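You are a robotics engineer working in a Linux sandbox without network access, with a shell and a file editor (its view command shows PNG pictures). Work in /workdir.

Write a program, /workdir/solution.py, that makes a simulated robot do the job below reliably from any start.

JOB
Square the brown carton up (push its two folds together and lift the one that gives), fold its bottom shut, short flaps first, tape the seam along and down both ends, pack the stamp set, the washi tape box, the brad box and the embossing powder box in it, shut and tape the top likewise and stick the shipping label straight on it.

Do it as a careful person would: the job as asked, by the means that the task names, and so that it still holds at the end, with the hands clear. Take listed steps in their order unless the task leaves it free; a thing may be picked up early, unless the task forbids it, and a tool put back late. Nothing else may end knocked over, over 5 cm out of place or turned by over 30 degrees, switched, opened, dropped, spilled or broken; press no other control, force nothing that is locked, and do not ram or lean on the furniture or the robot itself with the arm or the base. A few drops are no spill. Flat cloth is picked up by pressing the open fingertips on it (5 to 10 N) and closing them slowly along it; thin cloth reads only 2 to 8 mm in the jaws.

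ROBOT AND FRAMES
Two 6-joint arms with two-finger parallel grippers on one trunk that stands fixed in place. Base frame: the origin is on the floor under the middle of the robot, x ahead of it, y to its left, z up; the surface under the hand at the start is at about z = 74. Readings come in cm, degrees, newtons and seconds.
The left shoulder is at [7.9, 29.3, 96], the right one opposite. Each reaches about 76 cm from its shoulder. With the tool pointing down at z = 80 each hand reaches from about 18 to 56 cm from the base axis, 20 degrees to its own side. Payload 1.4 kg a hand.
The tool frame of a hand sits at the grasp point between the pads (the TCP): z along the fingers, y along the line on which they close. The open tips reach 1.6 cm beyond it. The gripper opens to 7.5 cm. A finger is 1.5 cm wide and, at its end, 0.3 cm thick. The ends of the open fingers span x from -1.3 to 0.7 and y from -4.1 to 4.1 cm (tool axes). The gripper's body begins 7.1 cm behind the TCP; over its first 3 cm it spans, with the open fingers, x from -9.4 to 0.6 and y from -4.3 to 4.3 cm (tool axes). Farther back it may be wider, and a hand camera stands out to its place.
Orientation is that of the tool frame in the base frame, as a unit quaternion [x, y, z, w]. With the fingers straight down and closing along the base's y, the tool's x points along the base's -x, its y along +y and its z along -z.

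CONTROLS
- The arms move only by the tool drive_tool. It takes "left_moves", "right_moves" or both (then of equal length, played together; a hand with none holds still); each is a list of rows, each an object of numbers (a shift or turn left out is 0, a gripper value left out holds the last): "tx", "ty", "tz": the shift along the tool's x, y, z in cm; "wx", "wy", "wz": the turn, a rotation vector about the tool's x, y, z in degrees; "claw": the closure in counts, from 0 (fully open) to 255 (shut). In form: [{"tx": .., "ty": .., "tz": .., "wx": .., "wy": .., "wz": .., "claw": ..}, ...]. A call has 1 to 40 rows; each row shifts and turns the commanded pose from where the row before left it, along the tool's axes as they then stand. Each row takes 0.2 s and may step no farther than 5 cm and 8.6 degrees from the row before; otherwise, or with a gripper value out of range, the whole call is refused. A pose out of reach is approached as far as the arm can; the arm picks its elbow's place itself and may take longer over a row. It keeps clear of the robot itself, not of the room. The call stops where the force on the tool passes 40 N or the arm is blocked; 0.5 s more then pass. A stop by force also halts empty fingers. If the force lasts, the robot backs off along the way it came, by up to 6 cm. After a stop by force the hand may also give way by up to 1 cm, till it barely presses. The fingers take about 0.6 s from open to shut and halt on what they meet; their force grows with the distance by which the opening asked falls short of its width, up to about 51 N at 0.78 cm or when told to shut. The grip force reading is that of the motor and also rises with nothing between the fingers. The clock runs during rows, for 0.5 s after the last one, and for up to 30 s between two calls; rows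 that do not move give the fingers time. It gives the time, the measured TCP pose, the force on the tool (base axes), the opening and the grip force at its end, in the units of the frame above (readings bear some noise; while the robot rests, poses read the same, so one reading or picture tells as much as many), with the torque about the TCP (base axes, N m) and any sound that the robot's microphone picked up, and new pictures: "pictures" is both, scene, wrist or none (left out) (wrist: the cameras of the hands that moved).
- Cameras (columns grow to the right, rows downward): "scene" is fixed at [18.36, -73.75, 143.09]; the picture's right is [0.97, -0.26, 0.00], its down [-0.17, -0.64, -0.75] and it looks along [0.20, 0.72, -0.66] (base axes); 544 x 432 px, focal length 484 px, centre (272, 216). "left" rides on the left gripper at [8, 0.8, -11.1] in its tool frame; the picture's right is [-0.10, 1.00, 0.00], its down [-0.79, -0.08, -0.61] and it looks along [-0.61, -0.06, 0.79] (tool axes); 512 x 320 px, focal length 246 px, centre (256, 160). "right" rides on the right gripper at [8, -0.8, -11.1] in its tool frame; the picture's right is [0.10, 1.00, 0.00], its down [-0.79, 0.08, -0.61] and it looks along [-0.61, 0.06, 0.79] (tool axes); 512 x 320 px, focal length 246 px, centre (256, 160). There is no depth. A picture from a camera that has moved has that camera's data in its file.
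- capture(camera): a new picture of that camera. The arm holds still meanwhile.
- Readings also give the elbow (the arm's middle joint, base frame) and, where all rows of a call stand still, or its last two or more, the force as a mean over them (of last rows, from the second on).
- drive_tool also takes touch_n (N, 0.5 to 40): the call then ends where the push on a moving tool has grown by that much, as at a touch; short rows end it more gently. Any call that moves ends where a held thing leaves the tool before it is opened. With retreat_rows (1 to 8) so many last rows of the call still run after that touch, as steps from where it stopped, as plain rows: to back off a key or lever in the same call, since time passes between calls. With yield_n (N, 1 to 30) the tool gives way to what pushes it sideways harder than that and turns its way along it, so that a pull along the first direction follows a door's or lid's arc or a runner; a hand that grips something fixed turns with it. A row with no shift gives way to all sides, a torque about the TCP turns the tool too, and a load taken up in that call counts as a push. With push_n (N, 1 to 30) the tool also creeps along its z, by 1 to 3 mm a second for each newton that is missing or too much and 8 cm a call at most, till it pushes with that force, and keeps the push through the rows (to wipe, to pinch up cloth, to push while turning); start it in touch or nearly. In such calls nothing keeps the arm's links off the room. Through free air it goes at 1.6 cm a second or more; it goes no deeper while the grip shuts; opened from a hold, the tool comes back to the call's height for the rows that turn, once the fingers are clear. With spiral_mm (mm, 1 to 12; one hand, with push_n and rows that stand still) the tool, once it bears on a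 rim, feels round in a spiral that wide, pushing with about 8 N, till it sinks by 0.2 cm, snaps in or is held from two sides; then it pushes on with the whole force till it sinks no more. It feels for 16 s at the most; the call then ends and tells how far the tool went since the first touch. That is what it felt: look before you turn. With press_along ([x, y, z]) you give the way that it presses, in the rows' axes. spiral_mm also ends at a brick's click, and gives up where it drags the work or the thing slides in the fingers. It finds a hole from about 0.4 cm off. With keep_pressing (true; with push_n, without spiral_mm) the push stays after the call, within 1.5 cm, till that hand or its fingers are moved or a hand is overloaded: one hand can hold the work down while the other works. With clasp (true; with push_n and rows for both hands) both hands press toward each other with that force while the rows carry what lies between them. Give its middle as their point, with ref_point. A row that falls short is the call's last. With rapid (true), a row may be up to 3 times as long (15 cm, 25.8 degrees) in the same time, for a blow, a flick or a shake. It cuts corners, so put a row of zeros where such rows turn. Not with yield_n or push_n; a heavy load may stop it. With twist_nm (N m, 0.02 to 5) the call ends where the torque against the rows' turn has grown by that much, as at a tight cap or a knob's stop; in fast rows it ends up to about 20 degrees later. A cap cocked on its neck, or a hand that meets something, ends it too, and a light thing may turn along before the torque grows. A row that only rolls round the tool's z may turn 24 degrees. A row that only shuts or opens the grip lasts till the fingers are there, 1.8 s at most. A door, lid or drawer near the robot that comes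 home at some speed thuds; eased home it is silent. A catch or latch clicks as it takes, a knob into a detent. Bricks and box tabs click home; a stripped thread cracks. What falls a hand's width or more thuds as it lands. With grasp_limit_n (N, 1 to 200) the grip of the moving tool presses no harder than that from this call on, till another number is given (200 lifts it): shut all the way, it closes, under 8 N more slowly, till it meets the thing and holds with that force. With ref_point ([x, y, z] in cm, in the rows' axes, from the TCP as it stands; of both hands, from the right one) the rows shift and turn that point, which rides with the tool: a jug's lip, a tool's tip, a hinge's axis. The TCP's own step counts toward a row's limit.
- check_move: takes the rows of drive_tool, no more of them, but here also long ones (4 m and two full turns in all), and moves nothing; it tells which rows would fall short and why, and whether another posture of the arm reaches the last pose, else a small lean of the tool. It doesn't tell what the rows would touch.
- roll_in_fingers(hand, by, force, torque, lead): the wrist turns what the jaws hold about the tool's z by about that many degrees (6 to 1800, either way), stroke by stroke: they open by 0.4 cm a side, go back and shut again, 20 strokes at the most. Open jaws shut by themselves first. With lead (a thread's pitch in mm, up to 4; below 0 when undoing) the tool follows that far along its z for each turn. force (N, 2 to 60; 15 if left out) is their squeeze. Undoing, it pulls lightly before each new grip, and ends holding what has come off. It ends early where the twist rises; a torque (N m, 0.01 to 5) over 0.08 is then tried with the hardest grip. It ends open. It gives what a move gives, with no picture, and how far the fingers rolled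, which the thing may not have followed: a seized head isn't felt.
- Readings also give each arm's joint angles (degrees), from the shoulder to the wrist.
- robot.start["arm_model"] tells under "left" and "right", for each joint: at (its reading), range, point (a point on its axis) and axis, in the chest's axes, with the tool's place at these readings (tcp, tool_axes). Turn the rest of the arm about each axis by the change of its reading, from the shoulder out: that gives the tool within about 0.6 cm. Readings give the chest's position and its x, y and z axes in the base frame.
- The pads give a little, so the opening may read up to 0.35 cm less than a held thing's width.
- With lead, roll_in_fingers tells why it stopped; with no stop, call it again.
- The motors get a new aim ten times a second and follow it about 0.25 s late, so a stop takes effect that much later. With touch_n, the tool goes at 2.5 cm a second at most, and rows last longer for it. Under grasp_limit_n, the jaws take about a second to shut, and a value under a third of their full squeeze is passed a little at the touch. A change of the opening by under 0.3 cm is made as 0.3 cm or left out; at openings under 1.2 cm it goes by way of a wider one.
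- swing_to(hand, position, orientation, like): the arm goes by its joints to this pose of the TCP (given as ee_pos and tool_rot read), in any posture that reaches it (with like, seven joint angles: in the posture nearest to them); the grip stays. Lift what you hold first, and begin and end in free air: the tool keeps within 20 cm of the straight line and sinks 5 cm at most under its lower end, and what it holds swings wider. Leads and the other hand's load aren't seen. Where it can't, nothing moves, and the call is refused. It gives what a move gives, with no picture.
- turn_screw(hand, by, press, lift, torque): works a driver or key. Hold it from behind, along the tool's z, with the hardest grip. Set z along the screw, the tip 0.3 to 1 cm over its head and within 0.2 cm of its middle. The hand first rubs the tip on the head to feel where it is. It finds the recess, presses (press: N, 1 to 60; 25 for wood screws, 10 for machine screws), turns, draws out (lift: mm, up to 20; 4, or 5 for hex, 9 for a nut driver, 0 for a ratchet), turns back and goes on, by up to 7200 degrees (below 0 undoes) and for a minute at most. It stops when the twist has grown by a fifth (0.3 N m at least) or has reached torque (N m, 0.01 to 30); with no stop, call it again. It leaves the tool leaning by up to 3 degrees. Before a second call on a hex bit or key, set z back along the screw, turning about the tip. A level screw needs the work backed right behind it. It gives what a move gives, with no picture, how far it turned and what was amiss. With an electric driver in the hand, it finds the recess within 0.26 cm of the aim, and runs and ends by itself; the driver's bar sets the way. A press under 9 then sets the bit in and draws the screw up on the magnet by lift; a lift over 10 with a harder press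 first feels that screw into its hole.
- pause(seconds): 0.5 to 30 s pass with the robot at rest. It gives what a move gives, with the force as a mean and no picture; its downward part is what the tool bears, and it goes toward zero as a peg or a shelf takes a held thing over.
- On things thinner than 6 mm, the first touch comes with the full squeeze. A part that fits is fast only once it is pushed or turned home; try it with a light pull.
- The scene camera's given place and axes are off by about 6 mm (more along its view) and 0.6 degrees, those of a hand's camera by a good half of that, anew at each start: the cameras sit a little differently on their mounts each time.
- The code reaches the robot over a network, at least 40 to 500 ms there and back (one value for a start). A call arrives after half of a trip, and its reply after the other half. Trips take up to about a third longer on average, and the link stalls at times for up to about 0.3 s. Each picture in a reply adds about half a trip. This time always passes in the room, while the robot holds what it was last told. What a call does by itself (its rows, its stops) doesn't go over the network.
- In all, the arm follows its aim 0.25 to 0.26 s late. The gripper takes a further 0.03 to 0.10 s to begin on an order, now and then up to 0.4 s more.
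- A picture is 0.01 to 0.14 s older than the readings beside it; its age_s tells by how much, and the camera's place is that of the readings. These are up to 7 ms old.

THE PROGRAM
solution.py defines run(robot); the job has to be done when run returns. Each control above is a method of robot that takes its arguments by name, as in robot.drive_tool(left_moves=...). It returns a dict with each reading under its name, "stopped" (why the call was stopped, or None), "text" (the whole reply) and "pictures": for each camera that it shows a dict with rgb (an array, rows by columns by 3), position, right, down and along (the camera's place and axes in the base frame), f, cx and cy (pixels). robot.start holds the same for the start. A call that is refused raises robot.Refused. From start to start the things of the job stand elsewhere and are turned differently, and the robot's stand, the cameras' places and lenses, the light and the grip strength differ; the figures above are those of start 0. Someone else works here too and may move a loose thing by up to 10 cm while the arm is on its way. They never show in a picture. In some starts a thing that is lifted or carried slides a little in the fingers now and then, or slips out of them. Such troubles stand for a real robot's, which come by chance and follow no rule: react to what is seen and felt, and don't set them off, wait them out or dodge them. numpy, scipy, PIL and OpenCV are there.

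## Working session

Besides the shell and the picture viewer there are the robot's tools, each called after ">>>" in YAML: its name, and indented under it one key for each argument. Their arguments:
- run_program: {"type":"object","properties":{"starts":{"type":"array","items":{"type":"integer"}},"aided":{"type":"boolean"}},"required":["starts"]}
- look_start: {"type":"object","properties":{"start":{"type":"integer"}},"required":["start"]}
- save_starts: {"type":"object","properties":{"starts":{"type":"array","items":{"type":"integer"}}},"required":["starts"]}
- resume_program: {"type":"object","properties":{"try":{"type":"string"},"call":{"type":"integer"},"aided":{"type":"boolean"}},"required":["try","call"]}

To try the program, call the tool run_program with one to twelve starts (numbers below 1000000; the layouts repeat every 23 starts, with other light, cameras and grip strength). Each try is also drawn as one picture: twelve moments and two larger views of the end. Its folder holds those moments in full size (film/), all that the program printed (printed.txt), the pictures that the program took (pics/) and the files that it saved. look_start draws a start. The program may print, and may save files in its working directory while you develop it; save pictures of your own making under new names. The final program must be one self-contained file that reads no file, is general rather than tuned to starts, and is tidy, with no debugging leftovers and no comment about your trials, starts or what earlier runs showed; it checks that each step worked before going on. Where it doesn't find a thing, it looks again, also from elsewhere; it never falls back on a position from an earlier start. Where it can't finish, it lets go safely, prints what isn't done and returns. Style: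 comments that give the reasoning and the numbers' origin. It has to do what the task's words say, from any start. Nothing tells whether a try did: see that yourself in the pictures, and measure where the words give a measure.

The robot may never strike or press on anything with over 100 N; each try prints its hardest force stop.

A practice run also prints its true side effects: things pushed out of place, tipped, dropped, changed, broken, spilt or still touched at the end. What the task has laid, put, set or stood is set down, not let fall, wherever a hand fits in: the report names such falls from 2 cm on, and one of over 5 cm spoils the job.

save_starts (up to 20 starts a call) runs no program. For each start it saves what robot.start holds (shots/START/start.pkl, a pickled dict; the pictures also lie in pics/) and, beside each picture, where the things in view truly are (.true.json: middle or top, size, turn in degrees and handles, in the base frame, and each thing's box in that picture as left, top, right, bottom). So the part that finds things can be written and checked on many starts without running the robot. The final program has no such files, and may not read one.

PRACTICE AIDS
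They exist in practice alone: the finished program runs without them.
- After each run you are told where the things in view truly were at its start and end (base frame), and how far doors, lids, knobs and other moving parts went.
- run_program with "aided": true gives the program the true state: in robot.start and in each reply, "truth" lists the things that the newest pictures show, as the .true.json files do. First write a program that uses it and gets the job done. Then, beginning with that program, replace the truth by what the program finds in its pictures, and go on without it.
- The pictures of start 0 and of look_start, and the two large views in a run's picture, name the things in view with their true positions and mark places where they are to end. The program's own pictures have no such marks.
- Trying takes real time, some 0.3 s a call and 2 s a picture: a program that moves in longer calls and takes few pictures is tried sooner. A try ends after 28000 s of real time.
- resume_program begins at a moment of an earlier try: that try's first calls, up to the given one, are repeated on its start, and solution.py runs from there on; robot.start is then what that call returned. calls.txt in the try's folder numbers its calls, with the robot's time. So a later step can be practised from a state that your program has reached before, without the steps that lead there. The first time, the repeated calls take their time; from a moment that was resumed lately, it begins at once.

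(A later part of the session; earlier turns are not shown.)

```bash
cd /workdir && cat src/e_bench.py
```

```text
# --------------------------------------------------------------- the workplace

CAMERA, CAMERA_RAY = V(8, 0, -11.1), unit(V(-0.37, 0, 0.976))  # the ray passes clear of the shut fingers
SPOTS = np.array([(x, y, TABLE + 2) for x in range(22, 72, 4) for y in range(-58, 30, 4)], float)  # the hands' reach
# How far each part of the calibration may be off, from the robot's description.
ARM_SPREAD = V(1, 1.5, 1.5, 4, 2, 2, 1, 1.5, 0.5, 2, 0.5, 0.7, 0.2, 0.2, 0.2, 0.2, 0.2, 0.1)
SCENE_SPREAD = V(0.5, 0.5, 0.5, 0.8, 0.8, 0.8)


def in_view(aim, points):
    """Which points a hand's camera would show, well inside the picture and beside the shut fingers."""
    p, R = aim.pose()
    d = ((points - p) @ R - CAMERA) @ frame(V(-0.61, 0, 0.79), Y)
    u, v = 246 * d[:, :2].T / np.maximum(d[:, 2], 1)
    return (np.abs(u) < 230) & (-140 < v) & (v < 90) & (np.abs(u) > 48 + 0.8 * v) & (d[:, 2] < 62)


def showing(views, points, count):
    """So many of the views, those that have the most of the points in them."""
    return sorted(views, key=lambda view: -view.sees(view.project(points)).sum())[:count]


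class SceneCamera:
    side = "scene"

    def __init__(self):
        self.error = np.zeros(6)


class Bench(Body):
    """The robot together with what it knows of the table and the things on it."""

    def __init__(self, robot):
        super().__init__(robot)
        self.scene, self.things, self.carton = SceneCamera(), make_things(), None
        self.gun, self.label = self.things["tape gun"], self.things["label"]
        self.table = Box((75, 0, TABLE - 5), np.eye(3), (120, 200, 10))
        self.near_edge, self.fixtures = None, []
        self.watched = []  # pictures of the carton taken since it was last touched
        self.doubts = []  # the other shapes in which a step that went wrong may have left it
        self.put_back = None  # how to get rid of what a hand holds
        self.rng = np.random.default_rng(1)
        self.parking = {arm: self.parking_place(arm, robot.start["pictures"]["scene"]["position"]) for arm in self.arms}

    def obstacles(self, *but):
        solids = [thing for thing in (*self.things.values(), self.carton) if thing and thing.p is not None]
        return [self.table] + self.fixtures + [box for thing in solids if thing not in but for box in thing.boxes()]

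    def go(self, aims, claws=None, but=(), pace=1.0):
        """Through free air; an idle other arm that is in the way is parked."""
        try:
            self.travel(aims, self.obstacles(*but), claws, pace)
        except NoWay:
            idle = [arm for arm in self.arms if arm not in aims and not arm.aim.push.any() and not len(arm.cargo)]
            for arm in idle or aims:
                self.travel({arm: self.parking[arm]}, self.obstacles(*but), pace=pace)
            self.travel(aims, self.obstacles(*but), claws, pace)

    def park(self, *arms, claws=None):
        self.go({arm: self.parking[arm] for arm in arms}, claws)

    def parking_place(self, arm, eye):
        """A place beside the table's middle where the arm hides little from the scene camera."""
        rays = np.linspace(eye, SPOTS[SPOTS[:, 1] > -45], 40)

        def hides(aim):
            balls = arm.balls(arm.joints(aim)[0])[-34:]
            return (cdist(rays.reshape(-1, 3), balls[:, :3]) < balls[:, 3] + 1.5).reshape(40, -1).any(0).sum()

        turns = [Rz(arm.sign * angle) for angle in range(15, 130, 15)]
        return min((Aim(shoulder(arm.sign) + R @ V(23, 0, -2), R @ DOWN) for R in turns), key=hides)

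    def look(self, *cameras):
        return [View(self.robot.capture(camera=c.side)["pictures"][c.side], c, self.arms) for c in cameras]

    def viewpoints(self, arm, target, near, far, lean, count, toward=-Z):
        """Reachable free aims from which the hand's camera sees the target, with their joint angles."""
        boxes, found, carton = self.obstacles(), [], self.carton
        aimed_at = [carton] if carton and Box(carton.p, carton.R, (WIDTH, LENGTH, HEIGHT)).distance(target) < 2.5 else []
        blinds = [box for box in self.obstacles(*aimed_at) if box.distance(target) > 2]
        to_ray, other = frame(CAMERA_RAY, X).T, self.other(arm).balls(cargo=NOTHING)
        for _ in range(60 * count):
            ray = unit(toward + lean * np.cross(toward, self.rng.normal(size=3)))
            eye = target - self.rng.uniform(near, far) * ray
            aim = Aim(eye, frame(ray, self.rng.normal(size=3)) @ to_ray, CAMERA)
            if arm.margin(aim) > 8:
                q, line = arm.joints(aim)[0], np.c_[np.linspace(target, eye, 30), np.zeros(30)]
                if self.room({arm: q}, boxes) > 4.5 and min(clearance(line, blinds) - 1, separation(line, other) - 3) > 0:
                    found.append((aim, q))
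                    if len(found) == count:
                        break
        return found

    def peer(self, arm, points, near=30, far=48, toward=-Z, lean=0.4):
        """A picture of as many of the points as can be, from a viewpoint that is quick to reach."""
        choice = self.viewpoints(arm, points.mean(0), near, far, lean, 30, toward)
        if not choice:
            return []
        self.go({arm: max(choice, key=lambda c: 400 * in_view(c[0], points).mean() - norm(c[1] - arm.q))[0]})
        return self.look(arm)

    def scan(self):
        """Pictures that go over the whole table, piece by piece."""
        left = SPOTS
        for _ in range(8):
            choice = [(in_view(aim, left), arm, aim) for spot in self.rng.choice(left, 6) for arm in self.arms
                      if arm.sign * spot[1] > -18 for aim, _ in self.viewpoints(arm, spot, 36, 56, 0.4, 4)]
            if not choice or len(left) < 8:
                return
            seen, arm, aim = max(choice, key=lambda c: c[0].sum())
            self.go({arm: aim})
            yield self.look(arm)
            self.park(arm)
            left = left[~seen]

    # ------------------------------------------------------------ calibration

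    def adjust(self, views, within):
        """Fit both arms, the cameras and the things' places to all the pictures at once."""
        things = list(self.things.values())
        owners = [*self.arms, self.scene]
        sights = [(k, *sight) for k, thing in enumerate(things) for sight in sights_of(thing, views, within)]
        spread = np.r_[ARM_SPREAD, ARM_SPREAD, SCENE_SPREAD]

        def misfits(x):
            errors = dict(zip(owners, np.split(x[:42], [18, 36])))
            eyes = {view: view.pose(errors[view.owner]) for view in views}
            poses = [thing.on_table(y) for thing, y in zip(things, x[42:].reshape(-1, 3))]
            off = [s.misfit(poses[k][0] + points @ poses[k][1].T, eyes[s.view]) for k, s, points in sights]
            return np.concatenate(off + [2 * x[:42] / spread])  # the spokes of a patch err together

        x = np.concatenate([owner.error for owner in owners] + [thing.place() for thing in things])
        x = least_squares(misfits, x, ftol=1e-4, max_nfev=25).x
        for owner, error in zip(owners, np.split(x[:42], [18, 36])):
            owner.error = error
        for thing, y in zip(things, x[42:].reshape(-1, 3)):
            thing.p, thing.R = thing.on_table(y)
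        for view in views:
            view.update()
        for arm in self.arms:
            arm.aim = Aim(*arm.pose(), at=O)
        return {owner: sum(agreement([(s, points)], things[k].p, things[k].R) for k, s, points in sights
                           if s.view.owner is owner) for owner in owners}

    def discover(self, views):
        """A first place for each thing not yet found, from whichever single picture shows it best."""
        for thing in self.things.values():
            if thing.p is None:
                tries = [locate(thing, [view], self.plausible(thing)) for view in views]
                share, x = max(tries, key=lambda t: t[0])
                if share > 0.6 * len(thing.parts):
                    thing.p, thing.R = thing.on_table(x)

    def plausible(self, thing):
        """The test of a spot: within the arms' reach, and not on the gun, whose tape is orange too."""
        def test(spot):
            gun = thing is not self.gun and self.gun.p is not None and self.gun.boxes()
            side = 72 if thing.p is None else 95  # once found, a thing may roll off when it slips
            return 14 < spot[0] < 95 and abs(spot[1]) < side and not (gun and clearance(V(*spot, 0)[None], gun) < 2)
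        return test

    def survey(self):
        """Find everything, and learn where the hands truly are: their readings are some cm off."""
        # Until the things are found, the table's far part and a layer on all of it count as taken.
        self.fixtures = [Box((80, 0, 85), np.eye(3), (40, 200, 36)), Box((75, 0, 79), np.eye(3), (120, 200, 6))]
        views = [View(self.robot.start["pictures"][c.side], c, self.arms) for c in (self.scene, *self.arms)]
        self.park(*self.arms, claws=dict.fromkeys(self.arms, 0))
        views += self.look(self.scene)
        for more in itertools.chain([[]], self.scan()):
            views += more
            self.discover(views)
            if all(thing.p is not None for thing in self.things.values()):
                break
        self.park(*self.arms)
        missing = [thing.name for thing in self.things.values() if thing.p is None]
        if missing:
            raise Trouble("cannot see the " + " or the ".join(missing))
        self.adjust(views, 9)
        marks = np.array([thing.p for thing in self.things.values()])
        for arm in self.arms:
            points = [c for c in self.viewpoints(arm, marks[:4].mean(0), 28, 55, 0.55, 200) if in_view(c[0], marks).sum() > 2]
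            if arm is self.right:
                points += self.viewpoints(arm, self.gun.p, 30, 45, 0.4, 6)
            chosen = [(None, arm.q)]
            while len(chosen) < 13:  # postures as unlike as can be, the wrist's roll counting less
                chosen.append(max(points, key=lambda a: min(norm((a[1] - q) * V(1, 1, 1, 1, 1.3, 0.5)) for _, q in chosen)))
            chosen.pop(0)
            while chosen:
                aim, _ = chosen.pop(int(np.argmin([norm(q - arm.q) for _, q in chosen])))
                self.go({arm: aim})
                views += self.look(arm)
            self.park(arm)
        self.adjust(views, 8)
        if min(self.adjust(views, 2.5)[arm] for arm in self.arms) < 15:
            raise Trouble("the hand cameras do not agree on where the things are")
        self.find_near_edge(views)
        self.find_flat_carton(views)
        self.find_leaflet(views)

    def find_flat_carton(self, views):
        """It lies with its bottom flaps toward the robot, somewhere between the arms."""
        flat = Carton(O, Ry(-90), 2).placed((42, -18), 0)
        flat = match_carton(flat, showing(views, flat.balls()[:, :3], 5), 22, 45)[0]
        self.carton, _, share = match_carton(flat, showing(views, flat.balls()[:, :3], 5), 2, 6)
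        if share < 0.25:
            self.carton = flat
            self.watch_carton(*self.arms)

    def find_near_edge(self, views):
        """The table's edge is the strongest line across, short of all that stands on it."""
        nearest = min(box.corners()[:, 0].min() for thing in self.things.values() for box in thing.boxes())
        xs = np.arange(nearest - 12, nearest, 0.2)
        lines = np.array([cut_up(V(x, -40, TABLE), 52 * Y) for x in xs])
        scores = sum(view.along(view.ridges(4), lines)[0].sum(1) for view in showing(views, lines[:, :, 0], 8))
        self.near_edge = xs[np.argmax(scores)] if scores.max() > 30 else nearest - 1

    def find_leaflet(self, views):
        """An A3 sheet leans on a stand behind the carton; if it is not made out, the far part stays taken."""
        foot, across, up = V(62, -18, TABLE), 42 * Y, V(14.6, 0, 26.5)
        a = foot - across / 2
        pieces = np.array(cut_up(a, across) + cut_up(a + up, across) + cut_up(a, up) + cut_up(a + across, up))
        views = showing(views, pieces[:, 0], 6)
        shift, angle, score, count = match_edges(views, [pieces] * len(views), foot, 20, 6)
        self.note("leaflet", foot + shift, angle, score / max(count, 40))
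        self.fixtures = self.fixtures[:1]
        if score > 0.25 * max(count, 40):
            self.fixtures = [Box(foot + shift + Rz(angle) @ (share * up + 10 * X), Rz(angle), (21, 43, 3.4))
                             for share in np.linspace(0.06, 0.95, 8)]

    # ------------------------------------------------------------- looking again

    def update(self, thing, views, radii=(4, 16, 200)):
        """Take the thing's place from the pictures, if they show it."""
        test = self.plausible(thing)
        for radius in radii:
            share, x = locate(thing, views, lambda spot: test(spot) and norm((spot - thing.p)[:2]) < radius + 4)
            if share > 0.55 * len(thing.parts):
                thing.p, thing.R = thing.on_table(x)
                return True
        return False

    def follow_things(self, views):
        """Whatever is no longer where it was may have been moved by some cm."""
        for thing in self.things.values():
            if thing.p is not None and thing is not self.label and not sights_of(thing, views, 1.5):
                if self.update(thing, views, [12]):
                    self.note("followed", thing, thing.place())

    def watch(self, thing, arm):
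        """Look at a thing from near by, from more sides if its faces are in shadow, and then all over the table."""
        views = []
        for more in itertools.chain((self.peer(arm, thing.p[None], 24, 38, lean=lean) for lean in (0.4, 0.15, 0.5)), self.scan()):
            views = views[-1:] + more
            if self.update(thing, views + self.look(self.scene)):
                return
        raise Trouble("cannot find the " + thing.name)

    def confirm(self, thing, arm):
        """A last look with the hand that is about to take it, which also cancels that hand's own error."""
        sights = sights_of(thing, self.look(arm), 2)
        x = fit_pose(sights, thing.on_table, thing.place(), V(1, 1, 4))
        self.note("confirm", thing, x - thing.place(), agreement(sights, *thing.on_table(x)))
        if agreement(sights, *thing.on_table(x)) < 0.25:
            raise Trouble("the %s is not where it was" % thing.name)
        thing.p, thing.R = thing.on_table(x)

    def watch_carton(self, *arms, views=()):
        """Look at the carton with the scene camera and these hands, till its place and its flaps are sure."""
        for attempt in range(4):
            if attempt or not views:
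                views = sum((self.peer(arm, self.carton.corners(), 30 + 4 * attempt, 48) for arm in arms), [])
            views = views + self.look(self.scene)
            near = match_carton(self.carton, views, 2, 8)
            wide = max((match_carton(shape, views, 13 + 3 * attempt, 40) for shape in (self.carton, *self.doubts)),
                       key=lambda fit: fit[1])
            carton, _, share = match_shear(wide if wide[1] > 1.15 * near[1] else near, views)
            self.note("watch", carton, share, carton.flaps[0])
            if share > 0.24 - 0.02 * attempt:
                self.carton, self.doubts, self.watched = carton, [], views
                self.follow_things(views)
                return views
        raise Trouble("cannot make out the carton")

    def know_carton(self):
        """The pictures of the carton as it stands now."""
        return self.watched or self.watch_carton(*self.arms)

    def check_carton(self):
        """A last look from the hands' places before they touch it: someone may have moved it."""
        views = self.look(self.scene, *self.arms)
        near, wide = (match_carton(self.carton, views, *span) for span in ((0.9, 3), (11, 24)))
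        self.note("check", near[0], near[2], wide[1] / near[1])
        if wide[2] > 0.2 and wide[1] > 1.35 * near[1]:
            raise Trouble("the carton is not where it was")

    def note(self, *a):
        pass

    # ------------------------------------------------------------------ planning

    def rate(self, arm, aims, boxes, touched=(), width=0):
        """Above 0 if the aims are in reach and clear of the boxes, up to 4 if amply so.

        Only the fingertips may come near the `touched` boxes.
        """
        margin, gap = min(arm.margin(aim) for aim in aims), 2.0
        if margin < 2:
            return margin - 12
        for aim in aims:
            q = arm.joints(aim)[0]
            balls, guarded = arm.balls(q, width), arm.balls(arm.command(q, aim), width, False)
            gap = min(gap, clearance(balls, boxes) - 0.3, clearance(balls[TIP_BALLS:], touched) * 2,
                      clearance(np.vstack([balls, guarded]), STAND) - 0.6)
            if gap < -1:
                break
        return max(gap, -9) + np.clip(12 * gap, 0, min(margin - 2, 12)) / 6

    def apart(self, aims, widths=None):
        """The gap between the arms at these aims, and at the commands for them, which the robot's guard goes by."""
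        places = {arm: arm.joints(aim)[0] for arm, aim in aims.items()}
        commands = {arm: arm.command(places[arm], aim) for arm, aim in aims.items()}
        widths = widths or dict.fromkeys(aims, 0)
        return min(self.room(places, [], widths),
                   separation(*(arm.balls(q, widths[arm], False, NOTHING) for arm, q in commands.items())))

    def seize(self, arm, thing, aim, opening, width):
        """Grip a thing that is so wide; aim(place) is where the hand goes for it."""
        self.go({arm: backed(aim(thing.place()), 10)}, {arm: opening})
        self.confirm(thing, arm)
        self.move({arm: backed(aim(thing.place()), 3)})
        self.settle(arm)
        self.move({arm: aim(thing.place())}, step=1)
        self.settle(arm)
        self.grip({arm: 0})
        self.note("seize", thing, arm.width, arm.point() - arm.aim.p)
        if not width - 0.7 < arm.width < width + 0.5:
            self.let_go(arm, opening)
            raise Trouble("missed the " + thing.name)

    def let_go(self, arm, opening):
        arm.load, arm.cargo, self.put_back = None, NOTHING, None
        self.grip({arm: opening})
        self.move({arm: backed(arm.aim, 6)})

    def cramped(self, arm):
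        return min(clearance(arm.balls(), self.obstacles()), self.room({arm: arm.q}, [])) < 2.5

    def back_off(self, arm):
        """Draw the hand out into free air, by the way that has the most room."""
        def rate(aim):
            rating = self.rate(arm, [aim], self.obstacles(), (), arm.width)
            return min(rating, self.room({arm: arm.joints(aim)[0]}, [])) if rating > -9 else rating

        for _ in range(3):
            if not self.cramped(arm):
                return
            p, R = arm.pose()
            ways = [back * R[:, 2] + up * Z for back, up in ((-5, 3), (-5, 0), (0, 5), (-2, 2), (-2, 0))]
            ways += [up * Z + 4 * side for up in (2, 0) for side in (arm.sign * Y, X, -X)]
            with contextlib.suppress(Stopped):
                self.move({arm: max((Aim(p + way, R, O) for way in ways), key=rate)}, step=1.2)

    def recover(self):
        """After a step went wrong: hands clear and empty, and nothing about the carton taken for granted."""
        self.watched = []
        with contextlib.suppress(Stopped):  # both at once: a push that is left alone would shear or shift the carton
            self.move({arm: Aim(*arm.pose(), O) for arm in self.arms})
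        for arm in self.arms:
            self.back_off(arm)
            if arm.adrift:
                self.realign(arm)
        if self.put_back:
            self.put_back()
        self.park(*self.arms)


def backed(aim, by):
    """The aim drawn back along the fingers."""
    return aim.moved(-by * aim.R[:, 2])


@contextlib.contextmanager
def as_if_holding(arm, load, cargo):
    before, (arm.load, arm.cargo) = (arm.load, arm.cargo), (load, cargo)
    yield
    arm.load, arm.cargo = before


def best(options, rate, enough=3.6):
    """The first option that rates well enough, else the best one; with its rating."""
    found = (None, -math.inf)
    for option in options:
        rating = rate(option)
        if rating > found[1]:
            found = (option, rating)
        if rating >= enough:
            break
    return found
```

```bash
cd /workdir && sed -n 1,300p src/f_carton.py
```

```text
# ------------------------------------------------------------------ the carton

END = LENGTH / 2 + CARD  # from the carton's middle to the outside of a short wall
LEFT_TILT, RIGHT_TILT = 30, 25  # so far outward the fingers lean at the folds
KEPT = 0.55  # the share of a bend that a crease keeps
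WRIST_TURN = 55  # of a quarter turn the hands make so much; the table does the rest as the carton lands on an edge
OFF_MIDDLE = 3.2  # 1.2 cm short of a flap's crease


def blend(a, b, share):
    """The carton part of the way from one place on the table to another."""
    return a.placed(a.p + share * (b.p - a.p), heading(a.R) + share * wrap(heading(b.R) - heading(a.R)))


class CartonWork(Bench):
    squarings = 0

    def both(self, aim, *keys):
        return {arm: [aim(arm, *key) for key in keys] for arm in self.arms}

    def begin(self, aim, hover, near, outcomes=(), claws=None):
        """Bring both hands up to the carton and see that it has stayed put; it may be left in any of the outcomes."""
        self.go({arm: aim(arm, *hover) for arm in self.arms}, claws or dict.fromkeys(self.arms, 0))
        self.check_carton()
        self.watched, self.doubts = [], list(outcomes)
        self.move(self.both(aim, near))
        self.settle(*self.arms)

    def places(self, carton, yaws, near):
        """The carton at each free place on the table, those near the given spot and of the first yaws first."""
        def cost(place):
            return math.hypot(1.3 * (place[0] - near[0]), place[1] - near[1]) + 1.5 * yaws.index(place[2])

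        boxes = self.obstacles(self.carton)[1:] + STAND
        shapes = {yaw: carton.placed(O, yaw).balls() for yaw in yaws}
        for x, y, yaw in sorted(itertools.product(np.arange(28, 56, 2.0), np.arange(-36, 4, 2.0), yaws), key=cost):
            balls = shapes[yaw] + (x, y, 0, 0)
            if x > self.near_edge + 8 + abs(yaw) / 15 and clearance(balls, boxes) > 1.2:
                yield carton.placed((x, y), yaw)

    # ------------------------------------------------------------------ squaring

    def fold_aim(self, arm, carton, way, shear, force=0.0, rise=0.0, lean=0.0, down=0.0, gap=0.0):
        """A fingertip's edge on a fold, with the front wall risen about its right crease.

        The walls only part if the push is level with the creases. So the fingers lean outward, and the
        right ones are opened till the inner tip is 0.84 cm up when the outer one stands on the table.
        """
        offset, pitch, width = way
        G = Rz(heading(carton.R))
        e, d = G[:, 0], -G[:, 1]
        foot = V(*carton.p[:2], TABLE + CARD) + (LENGTH - WIDTH * cos(carton.shear)) / 2 * d
        left = foot + LENGTH * (sin(rise) * Z - cos(rise) * d)
        right = foot + WIDTH * (sin(shear - rise) * Z + cos(shear - rise) * d)
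        tilt = LEFT_TILT if arm is self.left else -RIGHT_TILT
        R = frame(np.tan(np.radians(tilt)) * d + np.tan(np.radians(pitch)) * e - Z, -e)
        at = V(0.4 if pitch else -0.3, -arm.sign * (width / 2 + 0.3), 1.6)
        push = arm.sign * force * unit(right - left)
        if arm is self.left:
            return Aim(left + offset * e - gap * d, turn(-lean * e) @ R, at, push * (1, 1, not down) - down * Z)
        return Aim(right + offset * e + gap * d, R, at, push - down * Z * (shear < 5))

    def plan_squaring(self, carton):
        """Where along the folds both hands have room, and how far each must pitch. Pushes out of line would spin it."""
        shear, boxes = carton.shear, self.obstacles(self.carton)[1:]
        states = [(shear, 0, 0, -LEFT_TILT * (shear < 20), 0, 0.7), (90,), (125, 0, 24, 12), (156, 0, 43, 12)]
        states += [(2, 4, 0, -LEFT_TILT, 2.5, -2), (2, 22, 0, 0, 7)] if shear < 20 else [(shear, 2)]

        def rate(arm, way):
            aims = [self.fold_aim(arm, carton, way, *state) for state in states]
            return self.rate(arm, aims + [aims[0].moved(7 * Z)], boxes, (), way[2])

        def plan(offset):
            found = {arm: best([(offset, pitch, (arm is self.right) * (1.4 + pitch**2 / 3000)) for pitch in (0, 10, 20, 30)],
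                               functools.partial(rate, arm), 2.6) for arm in self.arms}
            return {arm: way for arm, (way, _) in found.items()}, min(rating for _, rating in found.values())

        return best(map(plan, (0, 1.5, -1.5, 3, -3)), lambda plan: plan[1], 2.6)[0]

    def drag_aim(self, arm, flat, way, force=0.0):
        along, pitch = way
        p = V(*flat.p[:2], TABLE + 1.1) + Rz(heading(flat.R)) @ V(along, 11 * arm.sign, 0)
        out = Rz(math.degrees(math.atan2(*(p - shoulder(arm.sign))[1::-1])))
        return Aim(p, out @ Ry(-pitch) @ DOWN, TIP, -force * Z)

    def drag(self, goal):
        """Pull the flat carton along under two fingertips, which grip it better than the table does."""
        flat, ways, tops = self.carton, {}, dict.fromkeys(self.arms, 0)
        for arm in self.arms:
            ways[arm], rating = best(itertools.product((0, -3, -8), (10, 25, 40, 55)), lambda way: self.rate(
                arm, [self.drag_aim(arm, place, way).moved(up * Z) for place in (flat, goal) for up in (0.5, 7)],
                self.obstacles(self.carton)[1:]), 3)

        def aim(arm, share, up, force=0):
            aim = self.drag_aim(arm, blend(flat, goal, share), ways[arm], force)
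            return aim.moved((tops[arm] + up) * Z, aim.push)

        self.begin(aim, (0, 7), (0, 1))
        tops = self.land({arm: aim(arm, 0, 0) for arm in self.arms})
        self.move(self.both(aim, (0, 0, 3.5), (0.5, 0, 3.5), (1, 0, 3.5)), step=0.8)
        for _ in range(3):  # the soft arms trail by some cm under the pull
            self.move({arm: arm.aim.moved((aim(arm, 1, 0).p - arm.point()) * (X + Y), arm.aim.push) for arm in self.arms}, step=0.8)
            self.note("drag", *[aim(arm, 1, 0).p - arm.point() for arm in self.arms])
        self.move(self.both(aim, (1, 0, 3.5), (1, 0)), step=0.8)
        self.carton = goal
        self.move(self.both(aim, (1, 7)))

    def square_up(self, least=76):
        """Open the carton, from a place where both hands have room, till it stands square by itself."""
        for attempt in range(7):
            self.know_carton()
            if self.carton.shear > least:
                return
            if self.carton.shear < 20 and self.plan_squaring(self.carton)[1] < (1 if attempt < 2 else -0.5):
                spots = self.places(self.carton, (0, -10, 10, -20), V(38, -18))
                goal, rating = best(itertools.islice(spots, 60), lambda flat: self.plan_squaring(flat)[1], 2.2)
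                if rating > self.plan_squaring(self.carton)[1] + 0.5:
                    self.drag(goal)
                    continue
            self.square()
        raise Trouble("the carton does not stay square")

    def square(self):
        """Push the folds together, lift the right one, and bend the walls past square as they spring back."""
        carton, found = self.carton, dict.fromkeys(self.arms, O)
        ways, rating = self.plan_squaring(carton)
        if rating < -0.5:
            raise NoRoom("no room at the carton's folds")
        # 2 mm off the crease's height halves the opening moment, so further tries feel a little above and below.
        force, wider = ((20, 0), (24, -0.3), (24, 0.3))[self.squarings % 3]
        ways[self.right] += V(0, 0, wider)
        self.squarings += carton.shear < 20

        def aim(arm, *state, up=0):
            aim = self.fold_aim(arm, carton, ways[arm], *state)
            return aim.moved(found[arm] + up * Z, aim.push)

        def start(arm, up, down=0):
            return aim(arm, carton.shear, 0, 0, upright, down, 0.7, up=up)

        def missed(arm, axis):
            return (arm.point() - aim(arm, 2).p) @ axis * axis

        left, right, along, upright = *self.arms, Rz(heading(carton.R))[:, 1], -LEFT_TILT * (carton.shear < 20)
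        self.begin(start, (7,), (1,), map(carton.sheared, (2, 25, 50, 70, 87)), {arm: ways[arm][2] for arm in self.arms})
        self.land({arm: start(arm, 0) for arm in self.arms}, 4)
        self.move({arm: arm.aim.moved(O, start(arm, 0, 4).push) for arm in self.arms})
        if carton.shear < 20:
            # Leaning fingers wedge when they slide on the table. So the right ones stand still as a stop, and the
            # left ones bring the carton up to them upright.
            found = {left: missed(left, Z), right: missed(right, Z) + missed(right, along)}
            self.move({left: aim(left, 2, 4, 0, upright, 2.5, found[right] @ along - 1), right: aim(right, 2, 0, 0, 0, 7)}, step=0.4)
            self.note("touch", *[arm.point() - aim(arm, 2).p for arm in self.arms], *found.values())
            found[left] = found[left] + missed(left, along)
            self.move({left: aim(left, 2, 4, 0, 0, 3, up=0.3)}, swing=3)
            found = {arm: found[arm] + missed(arm, Z) + missed(arm, along) for arm in self.arms}
            self.note("touch", *found.values(), norm(left.point() - right.point()))
            for shear, pushes in ((2, (7, 2)), (2, (13, 10)), (2, (force, force)), (12, (force, force))):
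                self.move({arm: aim(arm, shear, push, 0, 0, 7) for arm, push in zip(self.arms, pushes)}, step=0.4)
                self.note("lift", *[arm.point() - arm.aim.p for arm in self.arms])
                if left.point()[2] > left.aim.p[2] + 0.4 or norm(left.point() - right.point()) < 32.3:
                    raise Trouble("a fingertip is not on its fold")
        # The toggle needs less and less force as it opens.
        rising = [(shear, force, 0, 0, 3) for shear, force in ((20, 14), (30, 9), (45, 6), (60, 4), (72, 2))]
        self.move(self.both(aim, *[s for s in rising if s[0] > carton.shear], (88, 2, 2, 12)), step=1.2)
        self.note("up", *[arm.point() - arm.aim.p for arm in self.arms])
        # The creases keep about 0.6 of their greatest bend, and more the longer it lasts.
        self.move(self.both(aim, *[(s, 1.5, 2 + 0.6 * (s - 88), 12) for s in np.linspace(100, 156, 5)]), step=1.2)
        self.note("over", *[arm.point() - arm.aim.p for arm in self.arms])
        self.pause(8)
        self.move(self.both(aim, *[(s, 1, 2 + 0.6 * (s - 100), 12) for s in np.linspace(144, 100, 4)],
                            (92, 0, 0, 12), (84, 0, 0, 12, 0, 1.2)), step=1.2)
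        self.carton = carton.sheared(87)
        self.move({arm: arm.aim.moved(carton.R @ V(5, 3 * arm.sign, 0)) for arm in self.arms})

    # ------------------------------------------------------------------ carrying

    @staticmethod
    def clamp_aim(arm, carton, way, p, yaw, tumble, gap=0.0, force=0.0, down=0.0):
        """The flat back of the shut fingers on a short wall; their edges, and their ends from 45 degrees on, would slip.

        Two pushes that are not in line shear an open tube, so they are set off to open it rather than close it.
        """
        lean, pitch = way
        G = Rz(yaw)
        axes = G @ Ry(tumble) @ Rz(-heading(carton.R)) @ carton.R
        R = turn(min(carton.shear - 87, 0) * axes[:, 2]) @ G @ Ry(min(tumble, WRIST_TURN) - pitch) @ Rx(-arm.sign * lean) @ DOWN
        return Aim(p + arm.sign * axes @ V(-0.4 * carton.is_tube(), END + gap, 0), R, V(0, -0.3 * arm.sign, 1.6),
                   -arm.sign * force * G[:, 1] - down * Z)

    @staticmethod
    def carry_path(start, goal, tumble):
        """The point between the fingertips, the yaw and the tumble on the way.

        To tumble, it is held off its middle toward the end that goes up, so that its weight turns it the right way.
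        """
        a, b = heading(start.R), heading(goal.R)
        if not tumble:
            return [(start.p + share * (goal.p - start.p) + up * Z, a + share * (b - a), 0)
                    for share, up in ((0, 0), (0, 1), (0.33, 1), (0.67, 1), (1, 1), (1, 0.4), (1, 0))]
        first, last = start.p - OFF_MIDDLE * Rz(a)[:, 0], goal.p + OFF_MIDDLE * Z
        corners = (goal.corners() - last) @ Rz(b)
        edge = corners[np.argmin(corners @ Ry(WRIST_TURN - 90)[2])] * (1, 0, 1)
        landing = [(last + Rz(b) @ (edge - Ry(angle - 90) @ edge), b, angle) for angle in (WRIST_TURN, 68, 80, 90)]
        high = TABLE + norm(edge) + 0.8
        # It leaves the table slowly, when the hands have all but turned; else it would swing past upright.
        return [(first, a, 0)] + [
            (V(*(first + share * (landing[0][0] - first))[:2], high - low), a + share * (b - a), turned * WRIST_TURN)
            for share, low, turned in ((0.05, 2.6, 0.35), (0.1, 0.9, 0.9), (0.3, 0, 1), (1, 0, 1))] + landing

    def plan_carry(self, start, goal, tumble):
        path, boxes, ways, ratings = self.carry_path(start, goal, tumble), self.obstacles(self.carton), {}, []
        shape = start.balls()
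        shape[:, :3] = (shape[:, :3] - path[0][0]) @ Rz(path[0][1])
        swept = np.vstack([np.c_[p + shape[:, :3] @ (Rz(yaw) @ Ry(min(over + swing, tumble))).T, shape[:, 3]]
                           for p, yaw, over in path[1:-1] for swing in {0, tumble / 3}])
        ratings.append(4 * clearance(swept, boxes[1:] + STAND))
        pitches = (45, 35, 55, 25, 65) if tumble else (15, 0, 30, 45, -15, 60)
        for arm in self.arms:
            def rate(way):
                aims = [self.clamp_aim(arm, start, way, *key) for key in (path[-1] + (0, 7), path[0] + (2,), path[4], path[-1] + (2,))]
                rating = self.rate(arm, aims + [backed(aims[1], 5), backed(aims[3], 5)], boxes)
                if way[0] < 30:  # so upright a hand may bear on the carton with more than its fingertips
                    return min(rating, 2, self.rate(arm, [self.clamp_aim(arm, start, way, *path[0])], (), start.boxes()))
                return rating

            if min(ratings) < 0:
                break
            ways[arm], rating = best(itertools.product((38, 30, 24), pitches), rate, 2.6)
            ratings.append(rating)
        return ways, min(ratings)

    def carry(self, goal, tumble=0):
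        """Clamp the carton between the hands and set it down as the goal, tumbled about its length."""
        start = self.carton
        ways, rating = self.plan_carry(start, goal, tumble)
        if len(ways) < 2 or rating < -0.5:
            raise NoRoom("no room to take the carton between the hands")
        path, grip = self.carry_path(start, goal, tumble), 4.5 if start.is_tube() else 7

        def aim(arm, key, gap, force=0, down=0, back=0):
            aim = self.clamp_aim(arm, start, ways[arm], *key, gap, force, down)
            return backed(aim, back) if back else aim

        self.begin(aim, (path[0], 2, 0, 0, 5), (path[0], 2), (start, goal))
        self.move(self.both(aim, (path[0], 0), (path[0], 0, grip)), step=0.6)
        span = norm(self.left.point() - self.right.point())
        self.note("clamp", span, list(ways.values()), *[arm.point() - arm.aim.p for arm in self.arms])
        if abs(span - 2 * END) > 2.5:
            raise Trouble("the hands did not meet the carton's ends")
        self.move(self.both(aim, *[(key, 0, grip) for key in path[1:5]]), step=1.2, swing=4)
        self.note("carried")
        self.move(self.both(aim, *[(key, 0, grip, 1) for key in path[5:]]), step=0.8)
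        self.note("carried")
        self.move(self.both(aim, (path[-1], 0), (path[-1], 2.5)), step=0.6)
        self.carton = goal
        self.move(self.both(aim, (path[-1], 2.5, 0, 0, 5)))

    def bring(self, rate, yaws, near, enough=1):
        """Have the carton at a place that rates well for what comes next."""
        for _ in range(3):
            self.know_carton()
            here = rate(self.carton)
            if here > enough:
                return

            def worth(goal):
                rating = rate(goal)
                return min(rating, self.plan_carry(self.carton, goal, 0)[1] + 1) if rating > max(here, 0) else rating

            goal, rating = best(itertools.islice(self.places(self.carton, yaws, near), 250), worth, 2)
            self.note("bring", here, goal, rating)
            if rating < max(here + 0.5, 0):
                break
            self.carry(goal)
        self.know_carton()
        if rate(self.carton) < -0.3:
            raise NoRoom("no place for the carton where the hands have room")

    def plan_tumble(self, carton, tries):
        goals = self.places(carton.moved(O, carton.R @ Ry(90)), (round(heading(carton.R)), -5), carton.p)
        return best(itertools.islice(goals, tries), lambda goal: self.plan_carry(carton, goal, 90)[1], 2)

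    def upend(self):
        """Quarter turns about its length, the upper side away from the robot, till the end in hand is up."""
        for _ in range(6):
            self.know_carton()
            if self.carton.R[2, 2] > 0.9:
                return
            if self.carton.is_tube():
                self.square_up(70)  # lying, it sags under its own weight
            self.bring(lambda carton: self.plan_tumble(carton, 2)[1], (-5, -15, 5), V(40, -14))
            self.carry(self.plan_tumble(self.carton, 12)[0] or self.carton, 90)
        raise Trouble("the carton does not stand on its end")

    # --------------------------------------------------------------------- flaps

    @staticmethod
```

```bash
cd /workdir && cat src/h_pack.py
```

```text
# --------------------------------------------------------------------- packing

# For each box: its place in the carton with the hand's lean to the robot, and the grip (pitch, and how far off its
# middle). These leave the most room between the hand, the walls and the boxes before it, and keep the wrist's motor
# off the far long flap. The low boxes go under one short flap and the other end stays empty, so both can bend deep.
SLOTS = dict(zip(GOODS, (((3.2, -5.6, 18), (10, 2)), ((-2.6, 2.8, -8), (-6, -2)),
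                         ((-2.4, -6.3, 0), (12, 1.6)), ((3.3, 2.8, 15), (-3, -2.1)))))
DROOP = 10  # degrees by which the label hangs below the fingers' line


class PackWork(TapeWork):
    def __init__(self, robot):
        super().__init__(robot)
        self.lifted = []  # the boxes that have been held over the carton
        self.label_stage = "on the feeder"

    @staticmethod
    def box_aim(thing, p, R, way):
        """The fingers 1.9 cm deep on the box's long sides; the jaws straighten a box that lies askew in them."""
        pitch, along, turned = way
        I = R @ Rz(turned)
        return Aim(p + R @ V(along * np.sign(cos(turned)), 0, thing.height - 0.3), I @ Ry(pitch) @ DOWN, O)

    def rate_grip(self, arm, thing, place, way):
        aim = self.box_aim(thing, *thing.on_table(place), way)
        return self.rate(arm, [aim, backed(aim, 3), backed(aim, 10), aim.moved(7 * Z)], self.obstacles(thing)[1:], (), 6.8)

    def slot_aims(self, carton, thing):
        """From above the flaps down to the floor."""
        (x, y, tilt), grip = SLOTS[thing.name]
        length, width, height = thing.solids[0][1]
        z = CARD - HEIGHT / 2 + height / 2 * cos(tilt) + width / 2 * abs(sin(tilt))
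        return [self.box_aim(thing, carton.p + carton.R @ V(x * across, y * along, z + up), carton.R @ Ry(-lean) @ Rz(90), (*grip, 0))
                for across, along, up, lean in ((0.1, 0.7, 17.5, 22), (0.2, 0.85, 11, 4 + tilt / 3), (1, 1, 5, tilt), (1, 1, 0, tilt))]

    def rate_packing(self, carton):
        """Best where the right hand reaches in and a hand's width is left between the carton and the boxes."""
        goods = [self.things[name] for name in GOODS]
        aims = [aim for thing in goods for aim in self.slot_aims(carton, thing)]
        waiting = [box for thing in goods if thing.p is not None for box in thing.boxes()]
        return min(self.rate(self.right, aims, self.obstacles(self.carton)[1:], (), 5),
                   max(clearance(carton.balls(), waiting) / 4 - 0.5, 0.1))

    def pick(self, arm, thing, way):
        self.seize(arm, thing, lambda place: self.box_aim(thing, *thing.on_table(place), way), 6.8, thing.solids[0][1][1])
        p, R = arm.aim.pose()
        arm.cargo = np.c_[(thing.boxes()[0].corners() - p) @ R, np.full(8, 0.3)]
        self.put_back = functools.partial(self.set_down, arm, thing, arm.aim, thing.place())
        self.move({arm: arm.aim.moved(7 * Z)})

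    def set_down(self, arm, thing, aim, place):
        if arm.width > 1.5:
            self.go({arm: aim.moved(7 * Z)}, but=[thing])
            self.move({arm: aim.moved(1.5 * Z)})
            self.settle(arm)
            self.move({arm: aim.moved(-0.3 * Z)}, step=0.6)
            thing.p, thing.R = thing.on_table(place)
        self.let_go(arm, 6.5)

    def plan_direct(self, thing, place):
        ways = [(*SLOTS[thing.name][1], turned) for turned in (0, 180)]
        return best(ways, lambda way: self.rate_grip(self.right, thing, place, way), 3)

    def grips(self, thing, place):
        """The good ways for either hand to take a box, each with its rating."""
        arms = [arm for arm in self.arms if norm((place - shoulder(arm.sign))[:2]) < 68]
        grips = [(arm, (-pitch, 0, turned + skew)) for skew in (0, 15, -15, 28, -28) for pitch in (0, 15, 30, -15, 45, -30)
                 for turned in (0, 180) for arm in arms]
        for arm, way in grips:
            rating = self.rate_grip(arm, thing, place, way) - abs(wrap(way[2], 180)) / 25
            if rating > -0.3:
                yield arm, way, rating

    def relay(self, thing):
        """Set a box down where the right hand can take it the way it has to go in; False if there is no way to."""
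        start, boxes = thing.place(), self.obstacles(thing)[1:] + STAND
        grips = sorted(self.grips(thing, start), key=lambda g: -min(g[2], 2.5))[:8]
        spots = [V(x, y, TABLE + 2) for x in np.arange(self.near_edge + 5, 58, 2.5) for y in np.arange(-44, start[1] + 12, 2.5)]
        spots = [p for p in spots if grips and clearance(V(*p, 6)[None], boxes) > 0]
        spots.sort(key=lambda p: norm(p[:2] - start[:2]))
        goals = [place for p in spots for place in (V(*p[:2], yaw) for yaw in range(-90, 90, 30))
                 if self.plan_direct(thing, place)[1] > 2]

        def rate(option):
            (arm, way, rating), goal, turned = option
            return min(rating + 1, self.rate_grip(arm, thing, goal, (way[0], 0, turned)))

        option, rating = best(itertools.product(grips, goals, (0, 180)), rate, 2.2)
        self.note("relay", thing, start, len(goals), len(grips), option and (option[0][0].side, option[0][1:], option[1:]), rating)
        if rating < 0:
            return False
        (arm, way, _), goal, turned = option
        self.park(self.other(arm))
        self.pick(arm, thing, way)
        self.set_down(arm, thing, self.box_aim(thing, *thing.on_table(goal), (way[0], 0, turned)), goal)
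        return True

    @staticmethod
    def pull_aim(arm, thing, shift, way, share, up=0.0, force=0.0):
        """The back of the shut fingertips on a box's top, near its trailing edge so that it does not tip."""
        pitch, swing, roll = way
        room = np.array(thing.solids[0][1][:2]) / 2 - 1.2
        p = thing.p + thing.height * Z - unit(shift) * (room / (np.abs(unit(shift) @ thing.R)[:2] + 1e-6)).min()
        out = Rz(math.degrees(math.atan2(*(thing.p - shoulder(arm.sign))[1::-1])) + swing)
        return Aim(p + share * shift + up * Z, out @ Ry(-pitch) @ Rz(roll) @ DOWN, TIP,
                   force * (0.5 * min(share, 1) * unit(shift) - Z))

    def rate_spot(self, thing, place):
        """By the best grip there; a place that is only nearer to the middle of the hands' reach is worth a little, too."""
        nearer = (norm(thing.p[:2] - (35, -5)) - norm(place[:2] - (35, -5))) / 20
        return max(nearer, best(self.grips(thing, place), lambda grip: grip[2], 2.5)[1])

    def make_room(self):
        """Slide the box that is nearest to the carton farther off."""
        balls = self.carton.balls()

        def gap(thing, place):
            return clearance(balls, [Box(*thing.on_table(place), thing.solids[0][1])])

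        goods = [self.things[name] for name in GOODS if self.things[name].p is not None]
        if goods:
            thing = min(goods, key=lambda thing: gap(thing, thing.place()))
            self.watch(thing, self.left)
            self.pull(thing, lambda place: min(self.rate_spot(thing, place), (gap(thing, place) - gap(thing, thing.place())) / 3))

    def pull(self, thing, worth):
        """Slide a box under a fingertip to a place that is worth more."""
        start, boxes = thing.place(), self.obstacles(thing)[1:]
        corners = np.c_[thing.boxes()[0].corners(), np.zeros(8)]
        gap = min(1, clearance(corners, boxes) - 0.2)

        def hand(option):
            shift, arm, way = option
            return self.rate(arm, [self.pull_aim(arm, thing, shift, way, *key) for key in ((0, 0, 4), (1, 0, 4), (0, 6), (1, 6))], boxes)

        def plan(shift):
            goal = start + shift
            if goal[0] < self.near_edge + 5 or min(clearance(corners + k * V(*shift, 0), boxes) for k in (0.3, 0.6, 1)) < gap:
                return None, -9
            ways = itertools.product([shift], self.arms, itertools.product((25, 40, 55, 65), (0, 30, -30), (90, -90)))
            option, rating = best(ways, hand, 2.5)
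            return option, min(rating, worth(goal)) if rating > 0 else rating

        shifts = [Rz(angle) @ V(far, 0, 0) for far in (6, 10, 14) for angle in (180, 150, 210, 120, 240, 90, 270, 60, 300, 30, 330, 0)]
        option, rating = best(map(plan, shifts), lambda plan: plan[1], 2.2)[0]
        self.note("pull", thing, start, option and (option[0], option[1].side, option[2]), rating)
        if rating < 0:
            raise Trouble("the %s is out of reach" % thing.name)
        shift, arm, way = option

        def aim(*key):
            return self.pull_aim(arm, thing, shift, way, *key)

        self.park(self.other(arm))
        self.go({arm: aim(0, 6)}, {arm: 0})
        self.confirm(thing, arm)
        self.move({arm: aim(0, 1)})
        self.settle(arm)
        top = self.land({arm: aim(0)})[arm]
        self.move({arm: [aim(0, top, 4), aim(0.2, top, 4), aim(1, top, 4), aim(1, top)]}, step=0.7)
        self.move({arm: aim(1, 6)})
        thing.p = thing.p + shift

    def fetch(self, thing):
        """Get a box into the right hand."""
        for _ in range(6):
            self.watch(thing, min(self.arms, key=lambda a: norm(shoulder(a.sign) - thing.p)))
            way, rating = self.plan_direct(thing, thing.place())
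            if rating > 0.8:
                self.park(self.left)
                return self.pick(self.right, thing, way)
            if not self.relay(thing):
                self.pull(thing, functools.partial(self.rate_spot, thing))
        raise Trouble("the right hand cannot take the " + thing.name)

    def lower(self, thing):
        """Set the box on the carton's floor; if it lands on a neighbour or a flap, try a little beside."""
        arm = self.right
        self.go({arm: self.slot_aims(self.carton, thing)[0]}, but=[thing])
        self.watch_carton(arm, views=self.look(arm))
        carton = self.carton
        above, entry, hover, floor = aims = self.slot_aims(carton, thing)
        if self.rate(arm, aims, self.obstacles(carton, thing)[1:], (), 5) < -0.5:
            raise Trouble("the carton is not where it was")
        self.lifted.append(thing)
        self.move({arm: above})
        self.settle(arm)
        self.move({arm: entry}, step=1.2)
        for aside in np.sign(SLOTS[thing.name][0][0]) * V(0, 0.6, -0.6, 1.1):
            self.move({arm: hover.moved(aside * carton.R[:, 0])}, step=1.2)
            self.settle(arm, within=0.3)
            self.move({arm: floor.moved(aside * carton.R[:, 0])}, step=0.8)
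            self.note("slot", thing, carton.R.T @ (arm.point() - arm.aim.p))
            if arm.point()[2] < floor.p[2] + 1.6:
                break
        else:
            self.move({arm: [hover, entry, above]}, step=1.5)
            raise Trouble("the %s does not go down" % thing.name)
        if thing.name == [*GOODS][-1]:  # the last one has come down clear of the first, and is slid up to it
            down, along = arm.aim, carton.R[:, 1]
            self.move({arm: [down.moved(0.3 * Z), down.moved(0.3 * Z - 2.2 * along), down.moved(-1.6 * along)]}, step=0.5)
            self.note("slid", carton.R.T @ (arm.point() - arm.aim.p))
        arm.cargo, self.put_back = NOTHING, None
        self.grip({arm: arm.width + 1.1})
        self.move({arm: [arm.aim.moved(2.5 * Z), hover, entry, above]}, step=1.5)

    def top_inside(self, thing, view):
        """Where the box's top shows through the opening: points 0.25 cm apart, in the carton's frame."""
        carton, z = self.carton, CARD + 2 * thing.height - HEIGHT / 2
        grid = np.array(list(itertools.product(np.arange(-6.5, 6.6, 0.25), np.arange(-9.5, 9.6, 0.25), [z])))
        points = carton.p + grid @ carton.R.T
        shown = (view.shows(thing.name, points) & ~carton.hides(view.eye[0], points, -1)).reshape(53, 77).astype(np.uint8)
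        for operation, size in ((cv2.MORPH_OPEN, 2), (cv2.MORPH_CLOSE, 3), (cv2.MORPH_OPEN, 5)):  # dark card is speckled
            shown = cv2.morphologyEx(shown, operation, np.ones((size, size)))
        return grid[shown.ravel() > 0]

    def in_carton(self, thing):
        """Whether a third of the box's top (10 square cm) shows, from where the hand is or from somewhere else."""
        for attempt in range(4):
            for view in self.peer(self.right, self.carton.corners(), 28, 42, lean=0.25) if attempt else self.look(self.right):
                self.note("inside", thing, len(self.top_inside(thing, view)) / 16)
                if len(self.top_inside(thing, view)) / 16 > 10:
                    return True
        return False

    def pack(self, thing):
        self.know_carton()
        if thing not in self.lifted or not self.in_carton(thing):
            self.bring(self.rate_packing, (15, 5, 25), V(40, -20), 0)
            self.fetch(thing)
            self.lower(thing)
            if not self.in_carton(thing):
                raise Trouble("the %s is not in the carton" % thing.name)
        thing.p = None

    @staticmethod
    def shove_aim(carton, thing, y, up=0.0):
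        """The straight edge of the shut fingers on a box's left end, leaning so that the slanted one clears the wall."""
        x, _, tilt = 0.6 * V(*SLOTS[thing.name][0])
        z = CARD + 2 * thing.height - HEIGHT / 2 - 0.9 + up
        return Aim(carton.p + carton.R @ V(x, y, z), carton.R @ Ry(-tilt) @ Rz(90) @ Ry(-3 - 4.3 * y) @ DOWN, V(0.7, 0, 1.6))

    def close_up(self):
        """Shove the tall boxes up to the low ones, so that the left short flap can pass them."""
        self.know_carton()
        arm, carton, goods = self.right, self.carton, [self.things[name] for name in GOODS]
        for tall, low in ((goods[1], goods[2]), (goods[3], goods[0])):
            above = self.slot_aims(carton, tall)[0].moved(-2 * carton.R[:, 1])
            home = GOODS[tall.name][0] + GOODS[low.name][0] - LENGTH / 2
            self.go({arm: above}, {arm: 0})
            self.check_carton()
            for beyond in (0.7, 1.1, 1.5):
                top = self.top_inside(tall, self.look(arm)[0])
                end = np.quantile(top[:, 1], 0.97) + 0.2 if len(top) > 30 else 6.4
                self.note("end", tall, end, len(top))
                if end < home + 0.6:
                    break

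                def aim(*key):
                    return self.shove_aim(carton, tall, *key)

                start = min(end + beyond, 7.7)
                self.move({arm: [aim(start - 1, 9), aim(start, 2)]}, step=1.5)
                self.settle(arm)
                self.move({arm: aim(start)}, step=0.6)
                self.note("down", carton.R.T @ (arm.point() - arm.aim.p))
                self.move({arm: aim(home - 0.3)}, step=0.5)
                self.note("shoved", carton.R.T @ (arm.point() - arm.aim.p))
                self.move({arm: [aim(home + 1), aim(home + 1.5, 9), above]}, step=1.5)
        self.watched = []

    # ------------------------------------------------------------------ labelling

    @staticmethod
    def label_aim(p, R, x, z, pitch):
        """The fingers one above the other, pointing along the label."""
        return Aim(p + R @ V(x, 0, z), R @ Ry(-pitch) @ Rz(-90) @ DOWN, O)

    def laying_aims(self, carton):
        """The label hangs from the fingers, so its far end lands first and the hand backs away as it sinks."""
        top, R = carton.p + (HEIGHT / 2 + CARD) * Z, carton.R @ Rz(-90)
        return [self.label_aim(top, R, x, z, 55) for x, z in ((-2.5, 13), (-2.5, 9), (-3, 7), (-4, 5), (-5, 3), (-5.5, 1.6))]

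    @staticmethod
    def dab_aim(carton, x, y, up=0.0, force=0.0):
        return Aim(carton.p + carton.R @ V(x, y, HEIGHT / 2 + CARD + up), carton.R @ Ry(-28) @ Rx(10) @ DOWN, TIP, -force * Z)

    def rate_labelling(self, carton):
        boxes, aims = self.obstacles(self.carton), self.laying_aims(carton)
        return min(self.rate(self.left, aims[::5] + [aims[-1].moved(4 * carton.R[:, 1])], boxes),
                   self.rate(self.right, [self.dab_aim(carton, *key) for key in ((0, -12, 6), (2.5, 4.5), (-2.5, -4.5))], boxes))

    def peel_label(self):
        """Pinch the edge that stands off the feeder, and draw the label off its backing."""
        left, label = self.left, self.label
        self.watch(label, left)

        def pinch(back, up=0.0):
            R = label.R if label.R[0, 0] > 0 else label.R @ Rz(180)
            return self.label_aim(label.p, R, -5.7 - back, 0.4 + up, 62)

        self.go({left: pinch(7, 3.5)}, {left: 3})
        if self.look(left)[0].shows("white", label.p + (CUBE * (9, 6, 0)) @ label.R.T).mean() < 0.5:
            raise Trouble("the label is not where it was")
        self.move({left: pinch(3, 0.6)})
        self.settle(left)
        self.move({left: pinch(0)}, step=0.8)
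        self.settle(left)
        self.grip({left: 0})
        self.move({left: [pinch(3, 1.5), pinch(8, 5), pinch(12, 12)]}, step=0.8)
        self.note("peeled", left.width)
        self.label_stage = "in the hand"
        left.cargo = np.array([(0, 0, z, 4) for z in (4, 8)], float)

    def find_label(self, pose, spread):
        """How far the label is off where it should be, by the right hand's camera; pose(offsets) gives its place."""
        label, (p, R), views = self.label, pose(O), []
        for _ in range(3):
            views += self.peer(self.right, p + label.parts[0][1] @ R.T, 22, 38, unit(-R[:, 2] - Z), 0.3)
            x = O
            for within in (5, 2):
                sights = sights_of(label, views, within, pose(x))
                x = fit_pose(sights, pose, x, spread)
            self.note("label", x, agreement(sights, *pose(x)), len(views))
            if agreement(sights, *pose(x)) > 0.33:
                return x
        return None

    def lay_label(self):
        """It sticks to the lower finger too, so the right hand pins it while the left one lets go."""
        left, right, carton = self.left, self.right, self.carton
        aims = self.laying_aims(carton)
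        self.go({left: aims[0].moved(3 * Z)}, pace=0.6)
        p, R = left.pose()

        def hanging(x):
            axes = R @ frame(Y, Z) @ Rz(x[0]) @ Ry(DROOP + x[2])
            return p + R @ V(x[1], 0, 1) + 4.8 * axes[:, 0], axes

        off = self.find_label(hanging, V(15, 1.5, 15))
        if off is None and self.update(self.label, self.peer(right, self.label.p[None], 24, 55) + self.look(self.scene), [4]):
            self.label_stage, left.cargo = "on the feeder", NOTHING
            raise Trouble("the label has not come off")
        if off is not None and abs(off[0]) > 9:  # it has turned in the fingers; its droop alone can look like 5 degrees
            aims = [Aim(aim.p + aim.R[:, 2], aim.R @ Ry(-off[0]), V(off[1], 0, 1)) for aim in aims]
        self.go({right: self.dab_aim(carton, 0, -14, 6)}, {right: 0})
        self.check_carton()
        left.cargo = NOTHING
        self.move({left: aims[0]})
        self.settle(left)
        self.move({left: aims[1:]}, step=0.7)
        self.label_stage = "laid"
        self.move({right: [self.dab_aim(carton, 0, 0, *key) for key in ((4,), (0,), (0, 10))]}, step=1)
        self.grip({left: 1.2})
        self.move({left: [aims[-1].moved(4 * carton.R[:, 1]), aims[-1].moved(8 * carton.R[:, 1] + 5 * Z)]}, step=0.8)
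        self.move({right: [self.dab_aim(carton, 0, 0), self.dab_aim(carton, 0, 0, 3)]})
        self.park(left)

    def stick_label(self):
        if self.label_stage == "on the feeder":
            self.bring(self.rate_labelling, (25, 15, 35), V(40, -14))
            self.peel_label()
        self.watched or self.watch_carton(self.right)
        if self.label_stage == "in the hand":
            self.lay_label()
        # Wiping would drag the carton along, so the label is dabbed down.
        self.go({self.right: self.dab_aim(self.carton, 0, 0, 3)}, {self.right: 0})
        for x, y in ((0, 4.3), (2.3, 4.3), (2.3, -4.3), (-2.3, -4.3), (-2.3, 4.3)):
            self.move({self.right: [self.dab_aim(self.carton, x, y, *key) for key in ((3,), (0,), (0, 7), (0,), (3,))]}, step=1.5)
        self.watch_carton(self.right)
        top, R = self.carton.p + (HEIGHT / 2 + CARD) * Z, self.carton.R @ Rz(90)
        off = self.find_label(lambda x: (top + R @ V(x[1], x[2], 0), R @ Rz(x[0])), V(20, 3, 3))
        if off is None or abs(off[0]) > 10:
            raise Trouble("the label does not lie straight on the carton")
```

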